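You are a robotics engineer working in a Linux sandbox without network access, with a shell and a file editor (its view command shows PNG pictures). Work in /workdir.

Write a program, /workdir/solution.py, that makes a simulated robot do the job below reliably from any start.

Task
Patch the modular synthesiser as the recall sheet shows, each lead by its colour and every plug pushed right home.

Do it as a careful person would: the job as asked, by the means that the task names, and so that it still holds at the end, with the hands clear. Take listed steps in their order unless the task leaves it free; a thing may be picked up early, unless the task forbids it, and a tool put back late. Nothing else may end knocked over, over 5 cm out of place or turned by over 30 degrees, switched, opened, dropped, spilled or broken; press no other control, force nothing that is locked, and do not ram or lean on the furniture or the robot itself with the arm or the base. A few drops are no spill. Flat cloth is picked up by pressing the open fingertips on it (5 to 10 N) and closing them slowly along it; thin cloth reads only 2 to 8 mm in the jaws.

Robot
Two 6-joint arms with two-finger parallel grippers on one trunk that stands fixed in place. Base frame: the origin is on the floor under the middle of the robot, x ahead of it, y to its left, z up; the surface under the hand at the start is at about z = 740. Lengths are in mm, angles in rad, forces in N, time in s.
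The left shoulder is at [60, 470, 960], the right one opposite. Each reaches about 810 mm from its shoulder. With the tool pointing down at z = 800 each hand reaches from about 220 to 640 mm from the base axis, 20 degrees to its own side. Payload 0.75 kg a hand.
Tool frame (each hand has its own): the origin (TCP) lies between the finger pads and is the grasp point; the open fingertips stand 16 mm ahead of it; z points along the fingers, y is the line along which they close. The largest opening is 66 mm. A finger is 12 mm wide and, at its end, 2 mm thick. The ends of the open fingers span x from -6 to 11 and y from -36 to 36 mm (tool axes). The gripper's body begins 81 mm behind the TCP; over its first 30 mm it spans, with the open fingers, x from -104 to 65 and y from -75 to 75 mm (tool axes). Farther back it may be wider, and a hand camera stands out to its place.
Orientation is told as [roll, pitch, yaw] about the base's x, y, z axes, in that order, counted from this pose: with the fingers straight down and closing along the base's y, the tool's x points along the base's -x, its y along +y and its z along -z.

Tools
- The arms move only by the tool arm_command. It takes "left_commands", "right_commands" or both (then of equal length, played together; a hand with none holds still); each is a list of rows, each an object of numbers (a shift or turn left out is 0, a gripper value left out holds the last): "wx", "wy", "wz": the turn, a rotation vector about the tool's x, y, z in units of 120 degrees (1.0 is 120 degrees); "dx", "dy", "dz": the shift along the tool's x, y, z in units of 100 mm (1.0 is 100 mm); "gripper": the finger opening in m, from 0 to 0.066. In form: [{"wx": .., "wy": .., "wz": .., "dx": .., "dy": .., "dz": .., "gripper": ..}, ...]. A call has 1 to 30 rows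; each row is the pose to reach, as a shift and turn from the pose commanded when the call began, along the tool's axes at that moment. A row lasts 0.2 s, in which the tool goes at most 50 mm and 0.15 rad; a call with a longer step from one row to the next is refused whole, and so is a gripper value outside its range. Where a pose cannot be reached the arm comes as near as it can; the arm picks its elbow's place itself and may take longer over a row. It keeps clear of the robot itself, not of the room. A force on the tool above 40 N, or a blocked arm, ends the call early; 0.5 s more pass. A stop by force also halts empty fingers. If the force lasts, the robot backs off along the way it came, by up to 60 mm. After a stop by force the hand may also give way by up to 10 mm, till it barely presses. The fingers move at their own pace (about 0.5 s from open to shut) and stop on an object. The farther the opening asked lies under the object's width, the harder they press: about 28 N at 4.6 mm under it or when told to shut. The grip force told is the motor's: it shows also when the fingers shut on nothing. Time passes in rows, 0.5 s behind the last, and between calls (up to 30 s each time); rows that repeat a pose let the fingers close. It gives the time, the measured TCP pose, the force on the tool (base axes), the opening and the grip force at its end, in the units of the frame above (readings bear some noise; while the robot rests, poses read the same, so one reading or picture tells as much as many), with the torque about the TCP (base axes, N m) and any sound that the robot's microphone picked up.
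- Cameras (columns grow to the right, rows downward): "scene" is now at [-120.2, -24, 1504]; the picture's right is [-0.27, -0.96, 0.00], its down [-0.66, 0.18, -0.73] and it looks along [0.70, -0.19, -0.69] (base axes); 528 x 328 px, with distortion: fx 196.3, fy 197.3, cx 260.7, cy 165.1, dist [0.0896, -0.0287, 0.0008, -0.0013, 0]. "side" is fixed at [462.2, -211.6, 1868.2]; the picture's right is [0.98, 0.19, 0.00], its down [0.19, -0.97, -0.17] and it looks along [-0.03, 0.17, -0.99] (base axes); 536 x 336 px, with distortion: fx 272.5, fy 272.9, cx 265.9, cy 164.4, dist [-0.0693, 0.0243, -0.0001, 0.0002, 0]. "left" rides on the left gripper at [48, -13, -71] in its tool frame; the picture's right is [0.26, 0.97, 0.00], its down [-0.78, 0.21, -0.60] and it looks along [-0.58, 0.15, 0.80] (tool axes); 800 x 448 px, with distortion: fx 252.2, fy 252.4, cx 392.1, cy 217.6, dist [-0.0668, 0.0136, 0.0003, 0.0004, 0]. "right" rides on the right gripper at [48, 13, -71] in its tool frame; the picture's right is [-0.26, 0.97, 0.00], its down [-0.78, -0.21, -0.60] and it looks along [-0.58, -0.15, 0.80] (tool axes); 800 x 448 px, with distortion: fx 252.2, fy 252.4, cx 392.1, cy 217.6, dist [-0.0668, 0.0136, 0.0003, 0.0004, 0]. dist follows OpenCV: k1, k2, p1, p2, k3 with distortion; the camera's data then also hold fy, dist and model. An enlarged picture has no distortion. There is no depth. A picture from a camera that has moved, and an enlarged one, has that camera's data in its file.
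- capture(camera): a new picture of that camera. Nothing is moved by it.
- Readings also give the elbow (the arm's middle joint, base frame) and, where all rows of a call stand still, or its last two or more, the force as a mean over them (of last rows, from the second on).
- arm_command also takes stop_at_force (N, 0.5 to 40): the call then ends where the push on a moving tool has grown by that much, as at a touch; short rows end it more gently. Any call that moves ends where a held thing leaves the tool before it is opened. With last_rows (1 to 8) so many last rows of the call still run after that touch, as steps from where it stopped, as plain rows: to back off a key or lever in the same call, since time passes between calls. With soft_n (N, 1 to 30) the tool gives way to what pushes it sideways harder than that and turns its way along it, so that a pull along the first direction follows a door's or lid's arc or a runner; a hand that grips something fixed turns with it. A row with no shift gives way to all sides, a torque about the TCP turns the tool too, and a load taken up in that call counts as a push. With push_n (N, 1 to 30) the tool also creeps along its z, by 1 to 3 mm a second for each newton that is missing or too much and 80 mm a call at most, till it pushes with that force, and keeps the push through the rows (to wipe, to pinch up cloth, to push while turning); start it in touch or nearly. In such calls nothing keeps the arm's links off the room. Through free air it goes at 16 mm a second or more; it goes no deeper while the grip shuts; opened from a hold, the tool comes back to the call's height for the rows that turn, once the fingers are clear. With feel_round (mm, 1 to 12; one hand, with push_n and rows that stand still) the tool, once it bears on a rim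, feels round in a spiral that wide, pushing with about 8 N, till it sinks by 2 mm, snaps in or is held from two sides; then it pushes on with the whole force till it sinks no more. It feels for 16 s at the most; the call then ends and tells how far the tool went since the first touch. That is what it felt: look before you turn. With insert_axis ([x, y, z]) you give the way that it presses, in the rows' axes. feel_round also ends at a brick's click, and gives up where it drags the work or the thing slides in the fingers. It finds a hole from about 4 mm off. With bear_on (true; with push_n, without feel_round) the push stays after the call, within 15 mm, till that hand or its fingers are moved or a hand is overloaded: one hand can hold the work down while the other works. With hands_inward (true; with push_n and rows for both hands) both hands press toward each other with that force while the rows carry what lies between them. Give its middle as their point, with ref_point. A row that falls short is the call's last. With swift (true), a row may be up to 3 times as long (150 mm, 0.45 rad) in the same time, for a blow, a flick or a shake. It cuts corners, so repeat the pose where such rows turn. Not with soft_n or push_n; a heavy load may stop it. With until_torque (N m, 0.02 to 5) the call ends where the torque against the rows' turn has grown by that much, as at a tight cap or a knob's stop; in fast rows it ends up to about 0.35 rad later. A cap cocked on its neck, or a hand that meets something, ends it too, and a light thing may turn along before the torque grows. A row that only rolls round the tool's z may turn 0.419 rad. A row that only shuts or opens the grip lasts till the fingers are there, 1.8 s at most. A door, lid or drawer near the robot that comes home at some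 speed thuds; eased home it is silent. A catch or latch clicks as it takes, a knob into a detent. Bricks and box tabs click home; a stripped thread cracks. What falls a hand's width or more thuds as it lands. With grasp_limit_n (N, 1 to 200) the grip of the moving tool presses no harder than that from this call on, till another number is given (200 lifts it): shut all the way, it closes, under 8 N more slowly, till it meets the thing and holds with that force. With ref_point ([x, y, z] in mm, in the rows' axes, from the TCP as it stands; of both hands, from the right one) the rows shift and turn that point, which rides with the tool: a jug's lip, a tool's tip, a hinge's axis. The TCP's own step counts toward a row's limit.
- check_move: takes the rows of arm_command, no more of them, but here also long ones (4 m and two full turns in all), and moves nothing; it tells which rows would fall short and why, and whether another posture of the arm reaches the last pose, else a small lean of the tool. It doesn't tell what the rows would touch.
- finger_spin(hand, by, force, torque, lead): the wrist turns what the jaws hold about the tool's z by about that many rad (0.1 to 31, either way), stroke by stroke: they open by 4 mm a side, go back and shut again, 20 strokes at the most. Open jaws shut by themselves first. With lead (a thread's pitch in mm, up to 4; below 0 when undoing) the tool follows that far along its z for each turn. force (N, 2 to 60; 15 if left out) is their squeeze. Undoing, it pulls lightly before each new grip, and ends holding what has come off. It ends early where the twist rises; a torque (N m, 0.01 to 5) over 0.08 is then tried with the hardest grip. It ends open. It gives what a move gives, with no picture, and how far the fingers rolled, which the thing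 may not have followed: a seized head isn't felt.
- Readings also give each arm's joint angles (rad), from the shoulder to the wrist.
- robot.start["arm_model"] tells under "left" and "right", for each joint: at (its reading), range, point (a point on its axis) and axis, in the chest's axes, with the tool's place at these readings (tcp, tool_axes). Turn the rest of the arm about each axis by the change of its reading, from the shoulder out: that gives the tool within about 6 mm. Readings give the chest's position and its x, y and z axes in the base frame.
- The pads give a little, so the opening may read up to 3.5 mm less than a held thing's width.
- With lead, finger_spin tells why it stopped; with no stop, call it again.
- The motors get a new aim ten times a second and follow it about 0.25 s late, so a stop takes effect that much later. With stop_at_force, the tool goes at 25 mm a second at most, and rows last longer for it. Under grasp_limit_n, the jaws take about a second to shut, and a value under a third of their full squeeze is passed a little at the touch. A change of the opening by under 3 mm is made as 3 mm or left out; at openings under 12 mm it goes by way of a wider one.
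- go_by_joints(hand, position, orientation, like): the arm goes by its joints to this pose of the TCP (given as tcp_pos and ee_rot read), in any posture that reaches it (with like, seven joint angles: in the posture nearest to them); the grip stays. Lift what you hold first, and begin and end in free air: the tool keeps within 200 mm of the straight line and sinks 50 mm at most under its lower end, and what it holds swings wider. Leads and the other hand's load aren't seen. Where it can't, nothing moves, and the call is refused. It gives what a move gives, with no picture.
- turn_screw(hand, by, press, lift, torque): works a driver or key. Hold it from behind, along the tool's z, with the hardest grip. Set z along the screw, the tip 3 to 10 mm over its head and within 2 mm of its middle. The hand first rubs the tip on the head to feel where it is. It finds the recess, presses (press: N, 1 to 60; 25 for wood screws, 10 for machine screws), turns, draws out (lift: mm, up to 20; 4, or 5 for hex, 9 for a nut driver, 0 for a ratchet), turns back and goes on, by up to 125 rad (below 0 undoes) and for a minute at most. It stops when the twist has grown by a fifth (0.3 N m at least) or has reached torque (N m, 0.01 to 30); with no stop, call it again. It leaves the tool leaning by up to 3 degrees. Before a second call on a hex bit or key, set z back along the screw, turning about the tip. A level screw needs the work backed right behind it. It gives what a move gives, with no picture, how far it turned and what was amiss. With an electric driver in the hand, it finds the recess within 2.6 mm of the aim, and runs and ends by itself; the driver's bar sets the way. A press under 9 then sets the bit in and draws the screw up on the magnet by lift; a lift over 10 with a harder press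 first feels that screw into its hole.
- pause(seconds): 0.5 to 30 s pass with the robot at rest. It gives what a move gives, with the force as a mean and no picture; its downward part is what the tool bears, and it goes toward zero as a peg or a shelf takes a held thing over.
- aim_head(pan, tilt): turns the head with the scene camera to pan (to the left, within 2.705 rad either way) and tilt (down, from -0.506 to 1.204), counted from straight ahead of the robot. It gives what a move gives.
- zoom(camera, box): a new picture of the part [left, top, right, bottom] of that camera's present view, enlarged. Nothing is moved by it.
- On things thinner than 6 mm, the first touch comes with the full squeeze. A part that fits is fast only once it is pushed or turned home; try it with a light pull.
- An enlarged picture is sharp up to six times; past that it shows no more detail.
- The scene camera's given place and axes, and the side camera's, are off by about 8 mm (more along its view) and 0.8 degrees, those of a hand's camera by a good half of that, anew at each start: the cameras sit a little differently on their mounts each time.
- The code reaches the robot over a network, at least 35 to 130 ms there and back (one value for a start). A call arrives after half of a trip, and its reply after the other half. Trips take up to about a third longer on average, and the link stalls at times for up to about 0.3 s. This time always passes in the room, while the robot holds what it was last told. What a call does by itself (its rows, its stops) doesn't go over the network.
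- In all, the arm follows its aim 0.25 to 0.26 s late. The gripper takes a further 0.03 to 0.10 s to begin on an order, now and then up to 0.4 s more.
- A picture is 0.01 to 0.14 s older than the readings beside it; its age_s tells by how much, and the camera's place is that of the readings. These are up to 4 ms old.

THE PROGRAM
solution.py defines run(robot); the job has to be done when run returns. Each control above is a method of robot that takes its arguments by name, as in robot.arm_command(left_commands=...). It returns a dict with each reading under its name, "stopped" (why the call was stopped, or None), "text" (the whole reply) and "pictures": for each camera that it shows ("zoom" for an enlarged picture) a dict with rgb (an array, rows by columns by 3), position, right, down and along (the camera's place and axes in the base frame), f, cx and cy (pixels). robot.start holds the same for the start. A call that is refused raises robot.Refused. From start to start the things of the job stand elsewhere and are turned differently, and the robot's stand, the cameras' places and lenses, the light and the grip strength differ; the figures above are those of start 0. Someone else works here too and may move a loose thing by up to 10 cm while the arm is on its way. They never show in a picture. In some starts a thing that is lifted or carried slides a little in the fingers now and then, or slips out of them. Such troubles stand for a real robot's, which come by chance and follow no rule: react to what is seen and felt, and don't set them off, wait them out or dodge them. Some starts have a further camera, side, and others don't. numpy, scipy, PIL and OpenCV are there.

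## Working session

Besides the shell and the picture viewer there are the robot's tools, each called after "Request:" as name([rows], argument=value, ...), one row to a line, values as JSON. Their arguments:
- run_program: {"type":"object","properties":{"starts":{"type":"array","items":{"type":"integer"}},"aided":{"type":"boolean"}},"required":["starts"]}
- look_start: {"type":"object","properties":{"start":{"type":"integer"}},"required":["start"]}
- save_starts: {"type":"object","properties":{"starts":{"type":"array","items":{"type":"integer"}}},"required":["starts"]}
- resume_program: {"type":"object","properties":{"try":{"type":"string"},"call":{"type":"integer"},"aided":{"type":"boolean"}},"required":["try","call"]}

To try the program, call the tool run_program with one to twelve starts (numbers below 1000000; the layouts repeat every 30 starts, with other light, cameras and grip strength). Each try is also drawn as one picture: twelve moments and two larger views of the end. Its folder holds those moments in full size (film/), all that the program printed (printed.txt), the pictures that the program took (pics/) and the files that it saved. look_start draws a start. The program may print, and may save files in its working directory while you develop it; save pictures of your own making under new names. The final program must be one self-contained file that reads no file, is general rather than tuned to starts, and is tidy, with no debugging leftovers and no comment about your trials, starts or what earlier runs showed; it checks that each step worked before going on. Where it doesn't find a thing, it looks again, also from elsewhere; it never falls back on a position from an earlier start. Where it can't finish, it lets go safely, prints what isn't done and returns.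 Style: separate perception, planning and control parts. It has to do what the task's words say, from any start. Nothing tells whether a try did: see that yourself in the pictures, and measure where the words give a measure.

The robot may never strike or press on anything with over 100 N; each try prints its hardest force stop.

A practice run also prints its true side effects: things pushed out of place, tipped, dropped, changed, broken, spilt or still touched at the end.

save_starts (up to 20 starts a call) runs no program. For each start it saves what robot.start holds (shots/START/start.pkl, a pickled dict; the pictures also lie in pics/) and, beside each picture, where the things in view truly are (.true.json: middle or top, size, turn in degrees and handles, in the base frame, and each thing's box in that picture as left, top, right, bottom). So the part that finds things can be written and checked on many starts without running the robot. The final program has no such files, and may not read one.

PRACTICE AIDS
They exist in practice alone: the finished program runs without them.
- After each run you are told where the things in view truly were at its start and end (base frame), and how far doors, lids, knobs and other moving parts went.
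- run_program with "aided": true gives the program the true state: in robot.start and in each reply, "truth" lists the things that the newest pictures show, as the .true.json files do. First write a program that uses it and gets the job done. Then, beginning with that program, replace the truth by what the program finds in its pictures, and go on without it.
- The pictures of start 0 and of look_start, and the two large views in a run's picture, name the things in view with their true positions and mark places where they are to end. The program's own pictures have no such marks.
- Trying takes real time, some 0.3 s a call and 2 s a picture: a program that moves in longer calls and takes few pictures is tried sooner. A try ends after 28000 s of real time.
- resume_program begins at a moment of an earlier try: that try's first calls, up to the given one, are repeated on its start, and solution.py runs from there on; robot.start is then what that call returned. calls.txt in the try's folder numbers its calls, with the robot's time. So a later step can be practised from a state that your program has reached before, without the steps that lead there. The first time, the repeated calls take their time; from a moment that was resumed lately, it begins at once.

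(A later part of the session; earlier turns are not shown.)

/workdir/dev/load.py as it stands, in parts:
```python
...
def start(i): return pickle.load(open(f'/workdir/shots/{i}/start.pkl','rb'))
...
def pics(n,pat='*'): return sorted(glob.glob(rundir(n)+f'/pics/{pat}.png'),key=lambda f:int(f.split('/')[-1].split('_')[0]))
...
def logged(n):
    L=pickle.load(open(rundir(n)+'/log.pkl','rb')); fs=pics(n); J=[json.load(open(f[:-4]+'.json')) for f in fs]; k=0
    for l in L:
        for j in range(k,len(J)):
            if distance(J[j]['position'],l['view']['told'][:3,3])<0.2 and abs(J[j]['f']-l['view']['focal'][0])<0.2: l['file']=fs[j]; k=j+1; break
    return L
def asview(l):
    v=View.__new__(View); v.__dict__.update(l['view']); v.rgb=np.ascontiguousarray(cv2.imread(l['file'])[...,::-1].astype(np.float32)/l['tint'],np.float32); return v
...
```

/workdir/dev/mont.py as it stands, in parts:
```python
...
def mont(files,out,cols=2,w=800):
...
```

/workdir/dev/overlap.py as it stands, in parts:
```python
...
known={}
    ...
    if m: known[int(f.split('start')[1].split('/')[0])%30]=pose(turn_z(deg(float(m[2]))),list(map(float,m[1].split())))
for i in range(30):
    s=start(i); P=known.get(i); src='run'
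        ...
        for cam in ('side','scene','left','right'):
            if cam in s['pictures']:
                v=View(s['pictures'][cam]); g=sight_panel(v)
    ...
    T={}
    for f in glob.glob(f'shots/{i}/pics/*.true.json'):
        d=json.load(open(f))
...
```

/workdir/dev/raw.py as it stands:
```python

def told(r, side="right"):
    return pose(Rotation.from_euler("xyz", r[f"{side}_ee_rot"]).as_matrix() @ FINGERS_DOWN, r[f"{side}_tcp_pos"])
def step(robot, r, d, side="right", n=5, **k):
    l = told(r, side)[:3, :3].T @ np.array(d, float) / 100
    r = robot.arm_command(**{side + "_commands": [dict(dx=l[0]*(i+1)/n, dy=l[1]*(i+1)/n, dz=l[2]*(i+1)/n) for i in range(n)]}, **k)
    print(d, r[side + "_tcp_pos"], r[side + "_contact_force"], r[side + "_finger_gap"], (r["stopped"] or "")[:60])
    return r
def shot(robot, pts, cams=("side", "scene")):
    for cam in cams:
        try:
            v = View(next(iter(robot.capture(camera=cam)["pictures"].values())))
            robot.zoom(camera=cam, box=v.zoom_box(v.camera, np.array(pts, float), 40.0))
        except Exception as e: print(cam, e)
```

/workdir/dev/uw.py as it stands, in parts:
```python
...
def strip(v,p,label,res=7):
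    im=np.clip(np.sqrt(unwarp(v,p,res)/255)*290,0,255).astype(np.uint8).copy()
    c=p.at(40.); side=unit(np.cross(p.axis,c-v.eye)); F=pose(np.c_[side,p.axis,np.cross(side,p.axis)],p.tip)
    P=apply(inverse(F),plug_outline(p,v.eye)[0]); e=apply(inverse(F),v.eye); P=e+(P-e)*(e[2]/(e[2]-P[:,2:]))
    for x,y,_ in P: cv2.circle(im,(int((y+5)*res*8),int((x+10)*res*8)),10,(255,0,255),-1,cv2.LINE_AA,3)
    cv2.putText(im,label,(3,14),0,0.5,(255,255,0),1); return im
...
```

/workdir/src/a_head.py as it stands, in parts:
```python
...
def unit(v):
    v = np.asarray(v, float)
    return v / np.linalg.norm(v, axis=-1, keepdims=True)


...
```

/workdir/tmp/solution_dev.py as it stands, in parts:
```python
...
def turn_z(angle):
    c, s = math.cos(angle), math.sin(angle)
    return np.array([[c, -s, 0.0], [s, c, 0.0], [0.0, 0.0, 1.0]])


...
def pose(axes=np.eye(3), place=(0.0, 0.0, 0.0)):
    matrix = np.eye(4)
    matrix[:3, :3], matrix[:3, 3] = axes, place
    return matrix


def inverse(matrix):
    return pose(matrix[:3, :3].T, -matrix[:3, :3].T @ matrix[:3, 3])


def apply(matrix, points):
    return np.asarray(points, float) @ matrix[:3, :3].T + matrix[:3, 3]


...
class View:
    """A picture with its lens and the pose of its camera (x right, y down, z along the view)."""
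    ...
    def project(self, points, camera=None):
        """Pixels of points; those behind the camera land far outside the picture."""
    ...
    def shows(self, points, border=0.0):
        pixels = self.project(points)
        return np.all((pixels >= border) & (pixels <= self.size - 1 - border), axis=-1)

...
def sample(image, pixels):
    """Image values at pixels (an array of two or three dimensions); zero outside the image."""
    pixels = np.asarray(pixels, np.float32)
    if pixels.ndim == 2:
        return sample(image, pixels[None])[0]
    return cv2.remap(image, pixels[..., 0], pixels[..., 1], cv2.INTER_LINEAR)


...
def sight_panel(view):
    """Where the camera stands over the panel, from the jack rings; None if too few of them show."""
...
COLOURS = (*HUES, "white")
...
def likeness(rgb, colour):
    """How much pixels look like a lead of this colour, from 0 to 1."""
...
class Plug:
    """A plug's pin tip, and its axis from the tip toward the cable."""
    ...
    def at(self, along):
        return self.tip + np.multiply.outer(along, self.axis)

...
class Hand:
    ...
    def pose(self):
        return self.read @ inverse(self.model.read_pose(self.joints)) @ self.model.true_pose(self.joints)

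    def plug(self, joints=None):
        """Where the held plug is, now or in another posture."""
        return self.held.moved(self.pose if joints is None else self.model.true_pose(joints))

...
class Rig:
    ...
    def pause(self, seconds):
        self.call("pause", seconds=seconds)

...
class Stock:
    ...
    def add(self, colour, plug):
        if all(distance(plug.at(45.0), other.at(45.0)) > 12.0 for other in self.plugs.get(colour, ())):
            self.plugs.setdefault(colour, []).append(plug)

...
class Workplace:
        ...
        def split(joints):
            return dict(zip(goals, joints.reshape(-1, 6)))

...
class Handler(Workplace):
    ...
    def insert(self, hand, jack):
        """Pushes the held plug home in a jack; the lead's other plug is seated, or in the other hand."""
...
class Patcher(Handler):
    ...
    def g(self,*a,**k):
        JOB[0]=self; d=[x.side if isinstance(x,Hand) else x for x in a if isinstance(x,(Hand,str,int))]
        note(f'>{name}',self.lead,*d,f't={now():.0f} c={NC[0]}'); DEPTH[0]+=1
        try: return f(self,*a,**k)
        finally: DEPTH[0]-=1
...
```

```bash
cd /workdir && python3 - <<'E'
exec(open("dev/load.py").read())
sys.path.insert(0,'/workdir'); from dev.mont import mont
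ims=[cv2.imread(f) for f in pics('37.42','*zoom*')]
mont(ims[-6:],'tmp/m.png',3,540)
E
```

```text
(no output)
```

View /workdir/tmp/m.png

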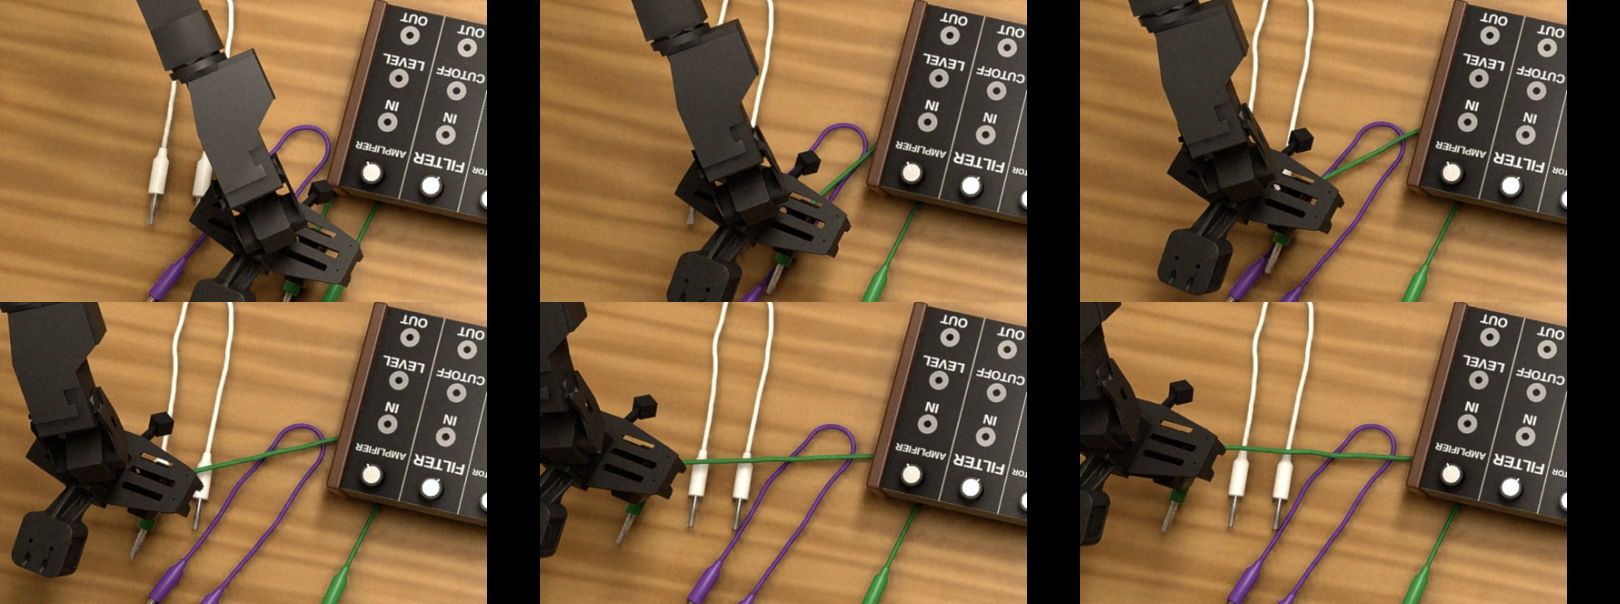

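```bash
cd /workdir && tail -12 runs/037_start42/calls.txt | tr '\n' '|'; cat src/a_head.py src/c_view.py dev/raw.py > solution.py; cat >> solution.py <<'E'
def pull(robot, r, d, f, n=10, side="right"):
    r = robot.arm_command(**{side + "_commands": [dict(dx=0)] * n}, push_n=f, insert_axis=list(map(float, told(r, side)[:3, :3].T @ unit(d))))
    print("pull", f, r[side + "_tcp_pos"], r[side + "_contact_force"], r[side + "_finger_gap"], (r["stopped"] or "")[:60]); return r
def run(robot):
    r = robot.pause(seconds=0.5); A=[[380,-50,740],[640,-400,740]]
    r = step(robot, r, [0, 0, 25])
    for k in range(6): r = step(robot, r, [8, -30, 1])
    shot(robot, A, ("side",))
    for f in (12, 16, 20, 24, 28, 30, 30):
        r = pull(robot, r, [0.3, -1, 0.03], f, 15)
        if f > 18: shot(robot, A, ("side",))
        if r["right_tcp_pos"][1] < -470: break
E
```

```text
377 521.5 s arm_command|378 523.1 s arm_command|379 523.1 s capture|380 523.2 s zoom|381 524.8 s arm_command|382 526.4 s arm_command|383 526.4 s capture|384 526.5 s zoom|385 528.1 s arm_command|386 529.1 s arm_command|387 529.2 s capture|388 529.3 s zoom|
```

Request:
resume_program(try="034_start42", call=364)

```text
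start 42: the program ran to its end; ended at 542 s after 27 calls; force stops 0; side effects: modular green lead b is still touched; picture: runs/038_start42/film.png
truly, at the start (base frame, mm): yellow patch lead middle [468.0, 372.0, 743.0]; yellow patch plug middle [592.0, 402.0, 747.0], turned 94.0 degrees; yellow patch plug middle [595.0, 357.0, 747.0], turned 94.0 degrees; white patch lead middle [416.0, -291.0, 743.0]; white patch plug middle [540.0, -260.0, 747.0], turned 94.0 degrees; white patch plug middle [543.0, -305.0, 747.0], turned 94.0 degrees; blue patch lead middle [433.0, 293.0, 743.0]; blue patch plug middle [559.0, 316.0, 747.0], turned 90.0 degrees; blue patch plug middle [559.0, 271.0, 747.0], turned 90.0 degrees; green patch lead middle [498.0, -108.0, 743.0]; green patch plug middle [626.0, -116.0, 747.0], turned 76.0 degrees; green patch plug middle [615.0, -160.0, 747.0], turned 76.0 degrees; red patch lead middle [328.0, 550.0, 743.0]; red patch plug middle [441.0, 491.0, 747.0], turned 52.0 degrees; red patch plug middle [414.0, 455.0, 747.0], turned 52.0 degrees; purple patch lead middle [539.0, -200.0, 743.0]
truly, at the end (base frame, mm): yellow patch lead middle [522.0, 132.0, 867.0]; yellow patch plug middle [469.0, 139.0, 808.0], turned -90.0 degrees; yellow patch plug middle [472.0, 195.0, 808.0], turned -112.0 degrees; white patch lead middle [416.0, -292.0, 743.0]; white patch plug middle [540.0, -272.0, 748.0], turned 88.0 degrees; white patch plug middle [544.0, -303.0, 747.0], turned 94.0 degrees; blue patch lead middle [433.0, 293.0, 743.0]; blue patch plug middle [559.0, 316.0, 747.0], turned 90.0 degrees; blue patch plug middle [559.0, 271.0, 747.0], turned 90.0 degrees; green patch lead middle [543.0, -174.0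, 750.0]; green patch plug middle [626.0, -116.0, 747.0], turned 76.0 degrees; green patch plug middle [649.0, -309.0, 763.0], turned 66.0 degrees; red patch lead middle [328.0, 550.0, 743.0]; red patch plug middle [441.0, 491.0, 747.0], turned 52.0 degrees; red patch plug middle [414.0, 455.0, 747.0], turned 52.0 degrees; purple patch lead middle [555.0, -240.0, 743.0]
[0, 0, 25] [595.6, -152.4, 763.4] [2.9, 1.6, -1.9] 12.2 
[8, -30, 1] [593.8, -166.9, 763.1] [1.6, 4.8, -2.2] 12.2 
[8, -30, 1] [594.6, -187.8, 763.7] [-0.1, 5.8, -1.7] 12.2 
[8, -30, 1] [600.0, -209.1, 764.2] [0.1, 7.2, -2.4] 12.2 
[8, -30, 1] [606.2, -232.7, 765.2] [-1.5, 8.4, -2.5] 12.2 
[8, -30, 1] [613.7, -258.2, 767.7] [-0.3, 9.8, -2.8] 12.2 
[8, -30, 1] [620.9, -283.0, 770.3] [-0.3, 10.7, -1.9] 12.2 
pull 12 [626.3, -300.8, 771.5] [-1.8, 10.4, -2.5] 12.2 
pull 16 [631.5, -322.8, 772.8] [-9.6, 12.5, -2.9] 12.2 
pull 20 [631.1, -316.5, 774.9] [0.5, 1.9, -1.6] 12.2 stopped in row 6 (right hand): the arm was blocked; the comm
pull 24 [633.6, -321.0, 774.6] [-12.6, 13.9, -1.0] 12.2 
pull 28 [632.4, -314.1, 773.3] [2.6, 1.9, -0.9] 12.2 stopped in row 3 (right hand): the arm was blocked; the comm
pull 30 [634.2, -318.7, 775.3] [-12.8, 12.5, -1.1] 12.2 
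pull 30 [633.5, -311.6, 774.7] [1.9, 1.8, -0.6] 12.2 stopped in row 3 (right hand): the arm was blocked; the comm
```

```bash
cd /workdir && python3 - <<'E'
exec(open("dev/load.py").read())
sys.path.insert(0,'/workdir'); from dev.mont import mont
ims=[cv2.imread(f) for f in pics('38.42','*zoom*')]
mont(ims[-6:],'tmp/m.png',3,500)
E
```

```text
(no output)
```

View /workdir/tmp/m.png

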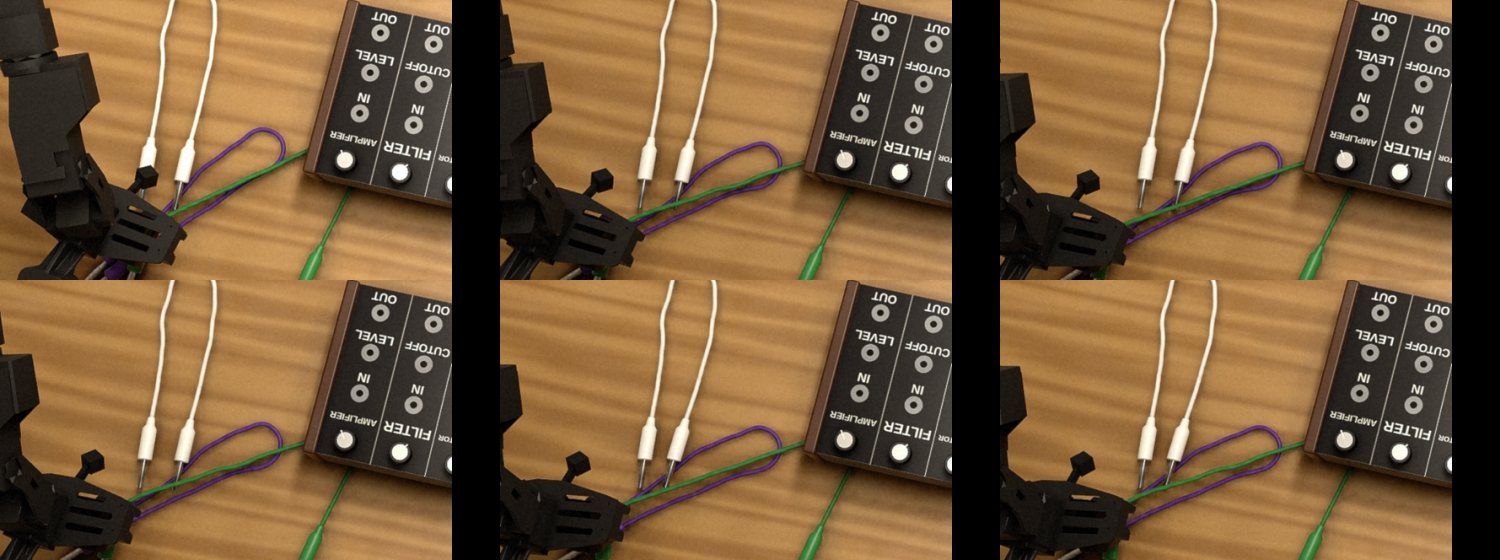

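```bash
cd /workdir && python3 - <<'E'
exec(open("dev/overlap.py").read().split("for i in range(30)")[0])
sys.path.insert(0,'/workdir'); from dev.mont import mont
tiles=[]
for i,cols in ((2,'g'),(8,'gb'),(9,'b'),(10,'g'),(12,'g'),(28,'gy')):
    s=start(i); P=known.get(i)
    if P is None:
        v=View(s['pictures']['side']); g=sight_panel(v); F=v.camera@inverse(g.camera_on_panel); P=pose(turn_z(math.atan2(F[1,0],F[0,0])),F[:3,3])
    im=np.full((330,520,3),255,np.uint8); px=lambda q:np.c_[260-q[:,1]*0.7,200-q[:,0]*0.7].astype(np.int32)
    cv2.polylines(im,[px(np.array([[-70,-181],[-70,181],[108,181],[108,-181.]]))],True,(0,0,0),1); seen=set()
    for f in glob.glob(f'shots/{i}/pics/*.true.json'):
        d=json.load(open(f))
        for t in (d if isinstance(d,list) else d['things']):
            if 'corners' not in t: 
                if i==2 and not seen: print(t)
                continue
            col=dict(g=(0,160,0),b=(255,0,0),y=(0,190,220),r=(0,0,255),w=(150,150,150),p=(160,0,160))[t['name'][0]]
            cv2.polylines(im,[px(apply(inverse(P),np.array(t['corners'],float)))],True,col,1+('plug' in t['name'])); seen.add(1)
    cv2.putText(im,f'{i} {P[:2,3].round()}',(5,320),0,0.6,(0,0,0),1); tiles.append(im)
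cv2.imwrite('tmp/m.png',np.vstack([np.hstack(tiles[:3]),np.hstack(tiles[3:])]))
E
```

```text
(no output)
```

View /workdir/tmp/m.png

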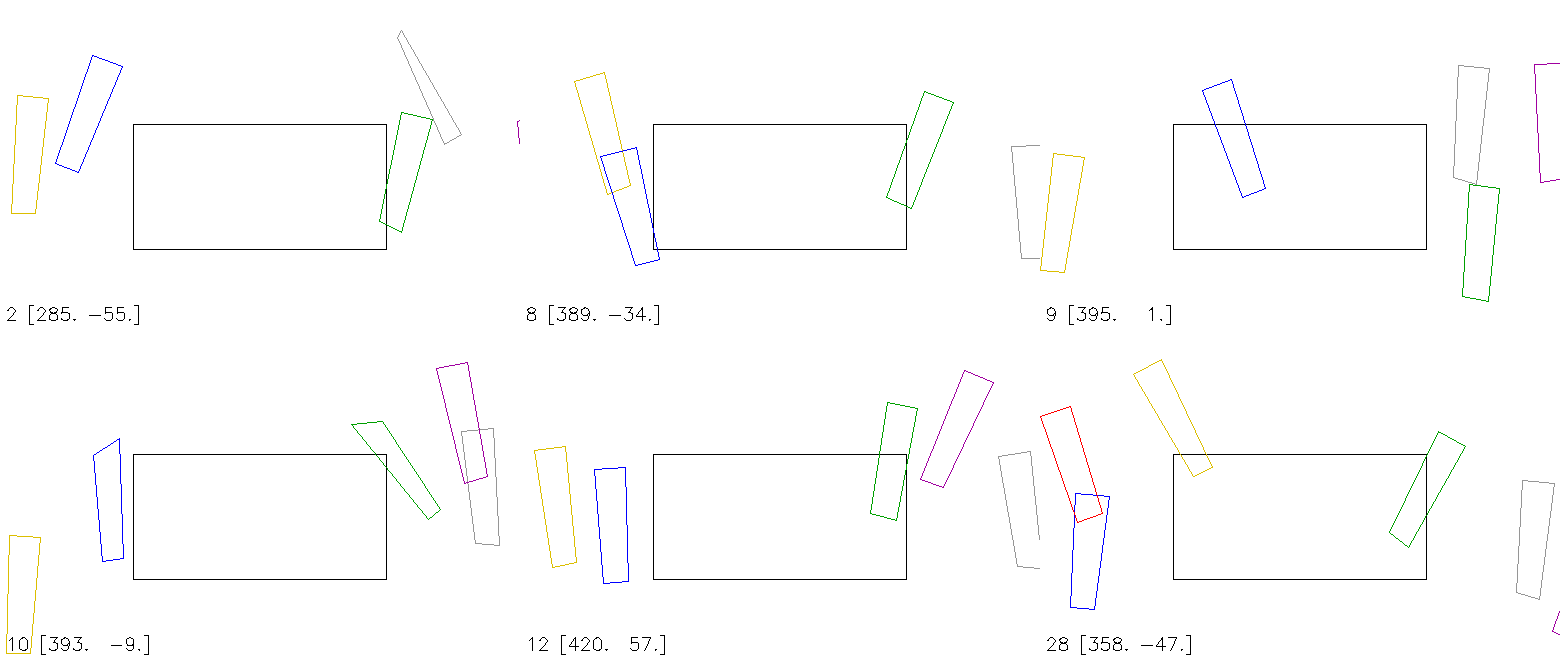

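```bash
cd /workdir && cat dev/ex19.py; cat dev/ex17.py | head -12; cat dev/ed.py
```

```text
def run(robot):
    rig=Rig(robot); h=rig.hands['right']; out=[]; rng=np.random.default_rng(0)
    def st(): out.append((h.aim.copy(),h.joints.copy(),h.force.copy(),np.array(rig.reply['right_moment'])))
    st(); base=h.aim.copy()
    up=h.model.posture(shifted(h.model.true_pose(base),22*UP))
    for k in range(14):
        a=up+rng.uniform(-1,1,6)*[0.008,0.012,0.012,0.04,0.04,0.04]
        rig.play({h:[(a+h.aim)/2]+[a]*3}); st()
    rig.grip(h,24,1); rig.play({h:[h.model.posture(shifted(h.model.true_pose(h.aim),25*UP))]*3}); rig.follow({h:h.line_to(withdrawn(h.pose))},120)
    base=h.aim.copy()
    for k in range(10):
        a=base+rng.uniform(-1,1,6)*0.04
        rig.play({h:[(a+h.aim)/2]+[a]*3}); st()
    pickle.dump(out,open('k.pkl','wb')); print((' '*200+'\n')*6)
def run(robot):
    w=Patcher(robot); rig=w.rig; L,R=w.hands
    try:
        w.prepare(); stash(w); w.take_stock('left'); col='red'
        w.pick(L,col,w.lying['left'][col],PIN_SPOT); w.lift(L); w.hang(L); w.take(R,col,hanging_plug(L.plug()),PUSH_GRIP,45.0); print('READY',NC[0])
        own=w.press
        def builtin(soft):
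            def press(hand,home,offset):
                for n in (6,12,18,24,30):
                    ax=[float(a) for a in hand.read[:3,:3].T@(hand.read[:3,:3]@hand.pose[:3,:3].T@-UP)]
                    rig.play({hand:[hand.aim]*10},push_n=n,insert_axis=ax,**({'soft_n':soft} if soft else {})); hand.aim=hand.joints-offset; hand.trail=np.zeros(6)
                    sn='snap' in rig.reply['text']; note('push',n,hand.pose[:3,3]-home[:3,3],hand.force,sn,rig.reply['text'].split('\n')[0][:100])
def sub(f,a,b,n=1):
    f='/workdir/'+f; s=open(f).read(); assert s.count(a)>=1,(f,a); open(f,'w').write(s.replace(a,b,n))
def cut(f,a,b,new):
    f='/workdir/'+f; s=open(f).read(); i=s.index(a); j=s.index(b,i) if b else len(s); open(f,'w').write(s[:i]+new+s[j:])
```

```bash
cd /workdir && grep -v '^\s*$' runs/034_start41/printed.txt | sed 's/^ *//' | grep -B12 -A3 "push 29.*False" | cut -c1-100 | tr '\n' '|'; echo; python3 - <<'E'
import glob,re,collections
for f in sorted(glob.glob('runs/0[23]*/printed.txt')):
    L=[l.strip() for l in open(f) if l.strip()]; s=[]; hold=None
    for k,l in enumerate(L):
        if l.startswith('holds at'): hold=l.split()
        if l.startswith('push ') and not L[k+1].startswith('push '):
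            w=l.split(); s.append(f"{w[1]}{'' if w[-1]=='True' else '!'}({w[2]})")
    if len(s)>3: print(f[5:16],' '.join(s))
E
```

```text
grip#68 right 10.0 0.69|holds at 50.0 slant 97.8 [0.8 7. ] 12.4|jack 0.60 [-2.1 -0.2  0.8]|grip#71 left 0.3 0.71|holds at 46.3 slant 52.5 [0.4 7.6] 12.2|probe [-1.   0.6 -1.2] [ 0.4 -0.5  7.4]|probe [ 0.3 -0.1 -3.4] [ 1.9 -0.6  6.2]|probe [ 0.9 -0.8 -5.8] [ 0.5 -0.9  6.9]|push 8 20.4 [ 0.9 -0.2  7.5] False|push 14 15.1 [-0.6  1.6 12. ] False|push 19 10.3 [-1.9  2.8 17.3] False|push 24 9.1 [-2.   3.3 22.3] False|push 29 2.3 [-0.8  3.9 26.2] False|standing white 0.78 [-0.4 -0.6  2. ] [-0.2  0.6]|plan white [('right', 6)]|>hand_over white right t=345 c=211|
025_start35 24!([0.) 18!([-0.) 30!([) 18!([-0.7) 24!([-0.2)
025_start37 24!([1.5) 30!([) 18!([) 24!([) 30!([) 18!([-0.2)
026_start33 24(-1.1) 24(-1.2) 24(-0.8) 24(-1.0) 19(0.2)
026_start35 24(-2.2) 24(-1.7) 14(0.6) 19(0.3)
028_start31 29(-0.9) 29(-3.1) 19(-0.4) 24(-0.6)
028_start32 24(-0.8) 19(-0.5) 24(0.0) 19(-0.0) 29(-6.6) 24(-0.3) 24(0.4) 19(-0.8) 19(-0.4) 24(0.1) 24(-1.3) 24(-0.2)
028_start33 24(-1.2) 24(-1.6) 24(-0.9) 24(-1.3)
028_start35 24(-1.6) 24(-1.5) 19(-0.5) 19(-0.8) 24(-0.8) 19(-0.1) 24(-0.0) 19(-0.1) 19(-0.8) 19(0.2) 19(-1.5) 19(0.2)
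034_start41 24(-2.0) 19(-1.1) 29!(2.3) 19(0.3) 24(-0.2) 24(-0.3) 19(-0.1) 24(-1.1) 24(-1.5) 14(-0.6) 19(-1.2) 24(-0.4)
034_start42 19(0.1) 24(0.2) 19(0.5) 24(1.0) 19(-0.9) 19(0.2) 24(-1.2) 24(-1.0) 14!(23.1)
034_start43 29(-1.3) 24(-1.8) 19(-1.1) 19(-0.3) 19(-1.0) 19(-0.9) 24(-5.6) 19(-0.0) 19(-1.3) 24(-1.4)
034_start44 19(0.0) 19(-0.6) 24(-0.2) 24(0.4) 19(0.6) 19(-0.9) 19(-0.4) 24(-0.5) 14(0.1) 19(-1.1) 19(-0.8) 24(-2.8)
034_start45 24(-1.3) 24(-0.6) 19(0.0) 19(-0.3) 24(-0.3) 19(-1.3) 24(-0.6) 24(-1.0) 24(-0.0) 19(-0.7) 24(-0.0)
034_start46 19(-0.5) 24(-0.6) 14(-0.6) 24(-1.4) 14(-0.8) 24(-0.4) 24(-1.2) 19(-0.5) 24(-0.9) 19(-0.0) 19(-1.2) 14(-0.4)
```

```bash
cd /workdir && grep -h "inspected" runs/034_start4[1-6]/printed.txt | cut -c1-330; grep -c "HEARD.*pop" runs/034_start4*/printed.txt; cat > dev/colstat.py <<'E'
exec(open("dev/load.py").read())
def shades(v,plug):
    side=unit(np.cross(plug.axis,plug.at(45.)-v.eye)); pts=(plug.at(np.arange(33.,61.,2.))[:,None]+np.outer([-3.5,0,3.5],side)).reshape(-1,3)
    rgb=sample(v.rgb,v.project(pts[v.shows(pts)])) if v.shows(pts).any() else np.zeros((1,3),np.float32)
    return {c:float(likeness(rgb,c).mean()) for c in COLOURS}
R=[]
for r in ('34.41','34.43','34.44','34.45','34.46','34.42'):
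    L=logged(r)
    for n,l in enumerate(L[:330]):
        if 'plug' in l and 'file' in l and l['share']>0.44:
            s=shades(asview(l),Plug(*l['plug'])); c=l['colour']; o=max((k for k in s if k!=c),key=s.get); R.append((r,n,l['tag'],c,l['share'],s[c],o,s[o]))
pickle.dump(R,open('tmp/col.pkl','wb'))
for c in COLOURS:
    a=np.array([x[5] for x in R if x[3]==c]); print(c,len(a),np.percentile(a,[2,5,10,25,50]))
for x in R:
    if x[5]<0.3 or x[7]>0.3: print('%s#%d %s %s %.2f own %.2f %s %.2f'%x,end=' | ')
E
python3 dev/colstat.py | cut -c1-3800
```

```text
  inspected {4: [7.9, 1.8], 10: [4.8, 3.0], 1: [8.5, 6.4, 8.1, 8.1, 6.3, 4.0], 6: [3.5], 7: [3.6], 9: [2.3], 0: [4.1, 4.3, 3.9], 2: [3.4], 3: [3.4], 13: [-1.1], 11: [0.3], 12: [0.9]} {0: 0}
  inspected {0: [4.6, 2.0], 2: [3.8], 1: [4.0, 2.3], 6: [0.5], 9: [3.3], 7: [2.1], 3: [3.5]} {6: 0, 9: np.int64(0)}
  inspected {0: [5.3, 2.7], 2: [4.3, 3.5], 1: [1.7], 6: [1.8], 9: [3.1], 7: [2.1], 3: [3.4]} {6: 0, 9: np.int64(0)}
  inspected {0: [4.7, 1.4], 2: [4.9, 3.6], 1: [1.5], 6: [3.3], 9: [3.5], 7: [2.6], 3: [3.8]} {6: 0, 9: np.int64(0)}
  inspected {0: [5.3, 2.0], 2: [3.7], 1: [5.8, 2.0], 6: [1.1], 9: [3.3], 7: [1.9], 3: [2.8]} {6: 0, 9: np.int64(0)}
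  inspected {0: [6.4, 1.5], 2: [3.9], 1: [0.1], 6: [2.9], 9: [2.4], 7: [2.7], 3: [2.7]} {6: 0}
  inspected {4: [2.8], 10: [1.3], 7: [3.4], 9: [1.4], 11: [2.6], 12: [5.2, 2.1], 3: [4.1, 3.6], 13: [4.8, 0.8], 2: [1.2], 0: [3.2]} {12: 0, 13: 0}
  inspected {4: [3.2], 10: [1.4], 7: [3.5], 9: [1.7], 11: [2.7], 12: [3.9], 3: [4.6, 3.1], 13: [4.6, 2.1], 2: [1.6], 0: [3.4]} {12: 0, 13: 0}
  inspected {4: [3.1], 10: [1.3], 7: [3.5], 9: [1.8], 11: [2.7], 12: [3.8], 3: [4.5, 2.9], 13: [5.0, 1.8], 2: [1.6], 0: [3.6]} {12: 0, 13: 0}
  inspected {4: [3.0], 10: [2.3], 7: [3.0], 9: [2.3], 11: [2.7], 12: [3.9], 3: [4.2, 3.1], 13: [5.2, 2.1], 2: [1.5], 0: [3.3]} {12: 0, 13: 0}
  inspected {4: [2.9], 10: [2.1], 7: [3.3], 9: [2.4], 11: [2.6], 12: [1.1], 3: [4.1, 3.3], 13: [4.3, 2.2], 2: [1.2], 0: [3.0]} {13: 0}
  inspected {0: [3.4], 2: [2.9], 10: [3.8], 4: [5.0, 0.7], 1: [-3.1], 6: [3.8], 7: [4.2, 3.3], 9: [3.0], 3: [4.3, 0.9], 13: [2.8], 11: [4.9, 4.1, 2.9], 12: [2.4]} {}
  inspected {10: [2.9], 4: [4.2, 0.6], 2: [3.2], 0: [2.5], 1: [4.4, 1.8], 6: [4.9, 0.6], 11: [4.6, 2.8], 12: [2.0], 3: [5.7, 1.4], 13: [4.1, 2.6]} {}
  inspected {0: [2.2], 2: [4.0], 4: [2.9], 10: [3.3], 1: [4.0], 6: [5.3, -0.3], 7: [4.0], 9: [2.1], 11: [3.4], 12: [0.6], 3: [3.4], 13: [2.8]} {2: 0}
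runs/034_start41/printed.txt:0
runs/034_start42/printed.txt:1
runs/034_start43/printed.txt:0
runs/034_start44/printed.txt:0
runs/034_start45/printed.txt:1
runs/034_start46/printed.txt:0
red 131 [0.68 0.75 0.83 0.94 1.  ]
yellow 176 [0.53 0.57 0.65 0.85 1.  ]
green 146 [0.   0.   0.24 0.56 0.96]
blue 100 [0.46 0.54 0.62 0.84 0.96]
purple 142 [0.02 0.11 0.26 0.61 0.92]
white 128 [0.   0.04 0.1  0.35 0.79]
34.41#30 check_grip green 0.85 own 0.10 red 0.00 | 34.41#34 check_grip green 0.76 own 0.02 red 0.00 | 34.41#44 check_grip green 0.71 own 0.27 red 0.00 | 34.41#58 check_grip white 0.70 own 0.21 red 0.00 | 34.41#59 check_grip white 0.78 own 0.22 red 0.00 | 34.41#66 check_grip white 0.90 own 0.04 red 0.00 | 34.41#67 check_grip white 0.80 own 0.09 red 0.00 | 34.41#71 check_grip white 0.71 own 0.04 red 0.00 | 34.41#73 check_grip white 0.78 own 0.13 red 0.00 | 34.41#74 see white 0.82 own 0.23 red 0.00 | 34.41#75 see white 0.77 own 0.18 red 0.00 | 34.41#76 see white 0.80 own 0.13 red 0.00 | 34.41#77 check_grip white 0.77 own 0.15 red 0.00 | 34.41#85 check_grip white 0.87 own 0.19 red 0.00 | 34.41#88 check_grip white 0.81 own 0.11 red 0.00 | 34.41#246 check_grip purple 0.88 own 0.26 red 0.00 | 34.41#247 check_grip purple 0.76 own 0.27 red 0.00 | 34.41#251 check_grip purple 0.71 own 0.29 red 0.00 | 34.41#252 check_grip purple 0.78 own 0.02 red 0.00 | 34.41#255 check_grip purple 0.64 own 0.01 red 0.00 | 34.43#24 see_still green 0.93 own 0.00 white 0.81 | 34.43#25 see_still green 0.93 own 0.00 white 0.89 | 34.43#26 see_still green 0.93 own 0.00 white 0.86 | 34.43#27 see green 0.75 own 0.00 white 0.63 | 34.43#28 see green 0.81 own 0.00 white 0.46 | 34.43#29 check_grip green 0.80 own 0.00 white 0.02 | 34.43#30 check_grip green 0.83 own 0.00 white 0.03 | 34.43#34 check_grip green 0.81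 own 0.00 white 0.01 | 34.43#39 check_grip green 0.64 own 0.23 white 0.00 | 34.43#40 check_grip green 0.73 own 0.25 white 0.01 | 34.43#41 check_grip green 0.71 own 0.00 red 0.00 | 34.43#44 check_grip green 0.59 own 0.00 red 0.00 | 34.43#148 check_grip purple 0.82 own 0.11 red 0.00 | 34.43#152 check_grip purple 0.70 own 0.00 red 0.00 | 34.43#153 check_grip purple 0.81 own 0.18 red 0.00 | 34.43#156 check_grip purple 0.72 own 0.07 red 0.00 | 34.43#175 see white 0.63 own 0.29 purple 0.29 | 34.43#176 check_grip white 0.48 own 0.04 purple 0.81 | 34.44#75 check_grip green 0.88 own 0.28 red 0.00 | 34.44#101 check_grip white 0.90 own 0.24 red 0.00 | 34.44#106 check_grip white 0.86 own 0.18 red 0.00 | 34.44#113 check_grip white 0.89 own 0.02 red 0.00 | 34.44#116 check_grip white 0.88 own 0.00 red 0.00 | 34.44#220 check_grip purple 0.78 own 0.15 red 0.00 | 34.44#223 check_grip purple 0.72 own 0.02 red 0.00 | 34.45#39 check_grip green 0.65 own 0.26 red 0.00 | 34.45#40 check_grip green 0.68 own 0.29 red 0.00 | 34.45#110 check_grip white 0.76 own 0.04 red 0.00 | 34.45#118 check_grip white 0.80 own 0.13 red 0.00 | 34.45#119 check_grip white 0.75 own 0.12 red 0.00 | 34.45#120 check_grip white 0.73 own 0.18 red 0.00 | 34.45#123 check_grip white 0.75 own 0.01 red 0.00 | 34.45#316 check_grip purple 0.86 own 0.15 red 0.00 | 34.45#319 check_grip purple 0.68 own 0.07 red 0.00 | 34.46#82 check_grip green 0.74 own 0.16 red 0.00 | 34.46#85 check_grip green 0.72 own 0.01 red 0.00 | 34.46#104 check_grip white 0.82 own 0.06 red 0.00 | 34.46#105 check_grip white 0.84 own 0.07 red 0.00 | 34.46#109 check_grip white 0.77 own 0.00 red 0.00 | 34.46#116 check_grip white 0.81 own 0.00 red 0.00 | 34.46#119 check_grip white 0.73 own 0.00 red 0.00 | 34.46#160 check_grip purple 0.79 own 0.23 red 0.00 | 34.46#176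 check_grip purple 0.83 own 0.28 red 0.00 | 34.46#180 check_grip purple 0.77 own 0.12 red 0.00 | 34.46#187 check_grip purple 0.78 own 0.22 red 0.00 | 34.46#190 check_grip purple 0.66 own 0.07 red 0.00 | 34.42#55 check_grip yellow 0.75 own 0.28 red 0.00 | 34.42#62 check_grip yellow 0.75 own 0.29 red 0.00 | 
```

```bash
cd /workdir && grep -c "does not hold\|has slid" runs/0{25,26,28,34}*/printed.txt | grep -v ":0"; grep -h "HEARD" runs/0{25,26,28,34}*/printed.txt | tr -s ' ' | sort | uniq -c; python3 - <<'E'
import glob,re
import numpy as np
D=[]
for f in sorted(glob.glob('runs/0[23]*/printed.txt')):
    L=[l.strip() for l in open(f) if l.strip()]; last={}; ev=[]
    for k,l in enumerate(L):
        if l.startswith('>take ') :
            m=next((x for x in L[k:k+4] if x.startswith('fit#')),None)
            if m and float(m.split()[1])>0.6: D.append([float(x) for x in re.search(r'\[(.*)\]',m)[1].split()])
        if l.startswith('grip#'): side=l.split()[1]; doubt=l.split()[2]; first=doubt if not L[k-1].startswith('grip#') else first
        if l.startswith('holds at'):
            w=l.split(); cur=(float(w[2]),float(w[4]))
            if first!='1.5' and side in last and (abs(cur[0]-last[side][0])>2.5 or abs(cur[1]-last[side][1])>6): ev.append(f'{last[side]}>{cur}')
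            last[side]=cur
    if ev: print(f[5:16],' '.join(ev[:6]))
D=np.array(D); print(len(D),np.percentile(D,[0,5,25,50,75,95,100],axis=0).T.round())
E
```

```text
runs/025_start37/printed.txt:1
runs/028_start32/printed.txt:1
runs/034_start41/printed.txt:1
runs/034_start42/printed.txt:2
runs/034_start43/printed.txt:1
     13  HEARD heard: pop
      6  HEARD heard: thud
      2  HEARD heard: thud, thudTraceback (most recent call last):
  File "<stdin>", line 13, in <module>
NameError: name 'first' is not defined. Did you mean: 'list'?
```

```bash
cd /workdir; ls; wc -l src/*.py dev/dbg.py; cat dev/mk.sh; cat src/a_head.py
```

```text
__pycache__
dev
pics
runs
shots
solution.py
src
start0
tmp
   125 src/a_head.py
    89 src/b_arm.py
    87 src/c_view.py
   202 src/d_panel.py
   301 src/e_plug.py
    59 src/f_sheet.py
   162 src/k_room.py
   219 src/l_plan.py
   178 src/m_rig.py
   186 src/n_job.py
   398 src/o_hands.py
   213 src/p_job.py
    52 dev/dbg.py
  2271 total
#!/bin/bash
cd /workdir; cat src/*.py dev/dbg.py ${1:+dev/$1.py} > solution.py; python3 -m py_compile solution.py && wc -l solution.py
"""Patch the modular synthesiser as its recall sheet shows."""
import collections
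import contextlib
import functools
import itertools
import math
import time
from dataclasses import dataclass, field

import cv2
import numpy as np
from scipy import ndimage
from scipy.optimize import least_squares
from scipy.spatial.distance import cdist
from scipy.spatial.transform import Rotation

# --------------------------------------------------------------------------------------------------
# Geometry (mm, rad; a pose is a 4 x 4 matrix)
# --------------------------------------------------------------------------------------------------

UP = np.array([0.0, 0.0, 1.0])
FINGERS_DOWN = np.diag([-1.0, 1.0, -1.0])
deg = np.radians


def unit(v):
    v = np.asarray(v, float)
    return v / np.linalg.norm(v, axis=-1, keepdims=True)


def distance(a, b):
    return np.linalg.norm(np.subtract(a, b), axis=-1)


def angle_between(a, b):
    return np.arccos(np.clip(unit(a) @ unit(b), -1.0, 1.0))


def ramp(value, low, high):
    return np.clip((value - low) / (high - low), 0.0, 1.0)


def wrap(angle):
    return (angle + np.pi) % (2 * np.pi) - np.pi


def turn(vector):
    return cv2.Rodrigues(np.asarray(vector, float))[0]


def turn_vector(matrix):
    return Rotation.from_matrix(matrix).as_rotvec()


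def turn_y(angle):
    c, s = math.cos(angle), math.sin(angle)
    return np.array([[c, 0.0, s], [0.0, 1.0, 0.0], [-s, 0.0, c]])


def turn_z(angle):
    c, s = math.cos(angle), math.sin(angle)
    return np.array([[c, -s, 0.0], [s, c, 0.0], [0.0, 0.0, 1.0]])


def turn_onto(a, b):
    """The smallest rotation that takes direction a to direction b."""
    axis = np.cross(unit(a), unit(b))
    return turn(axis / max(np.linalg.norm(axis), 1e-9) * angle_between(a, b))


def basis(axis):
    """Some right-handed axes whose third one is this."""
    x, y, z = axis
    side = np.array([-y, x, 0.0] if abs(z) < 0.9 else [0.0, -z, y])
    a, b, c = side = side / math.hypot(*side)
    return np.array([side, [y * c - z * b, z * a - x * c, x * b - y * a], axis]).T


def pose(axes=np.eye(3), place=(0.0, 0.0, 0.0)):
    matrix = np.eye(4)
    matrix[:3, :3], matrix[:3, 3] = axes, place
    return matrix


def inverse(matrix):
    return pose(matrix[:3, :3].T, -matrix[:3, :3].T @ matrix[:3, 3])


def apply(matrix, points):
    return np.asarray(points, float) @ matrix[:3, :3].T + matrix[:3, 3]


def shifted(matrix, shift):
    return pose(matrix[:3, :3], matrix[:3, 3] + shift)


def nudge(six):
    return pose(turn(six[:3]), six[3:])


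def blend(a, b, share):
    between = turn_vector(a[:3, :3].T @ b[:3, :3])
    return pose(a[:3, :3] @ turn(between * share), a[:3, 3] + (b[:3, 3] - a[:3, 3]) * share)


def mean_pose(matrices):
    matrices = np.array(matrices)
    return pose(Rotation.from_matrix(matrices[:, :3, :3]).mean().as_matrix(), matrices[:, :3, 3].mean(axis=0))


def gap_between(a, b):
    """Distance and angle between two poses."""
    cosine = (np.trace(a[:3, :3].T @ b[:3, :3]) - 1) / 2
    return distance(a[:3, 3], b[:3, 3]), np.arccos(np.clip(cosine, -1.0, 1.0))


def heading(azimuth):
    return np.array([np.cos(azimuth), np.sin(azimuth), 0.0])


def tool_axes(azimuth, tilt, roll):
    """Axes of a tool that leans from straight down toward an azimuth, and is rolled about its fingers."""
    return turn_z(azimuth) @ turn_y(-tilt) @ FINGERS_DOWN @ turn_z(roll)
```

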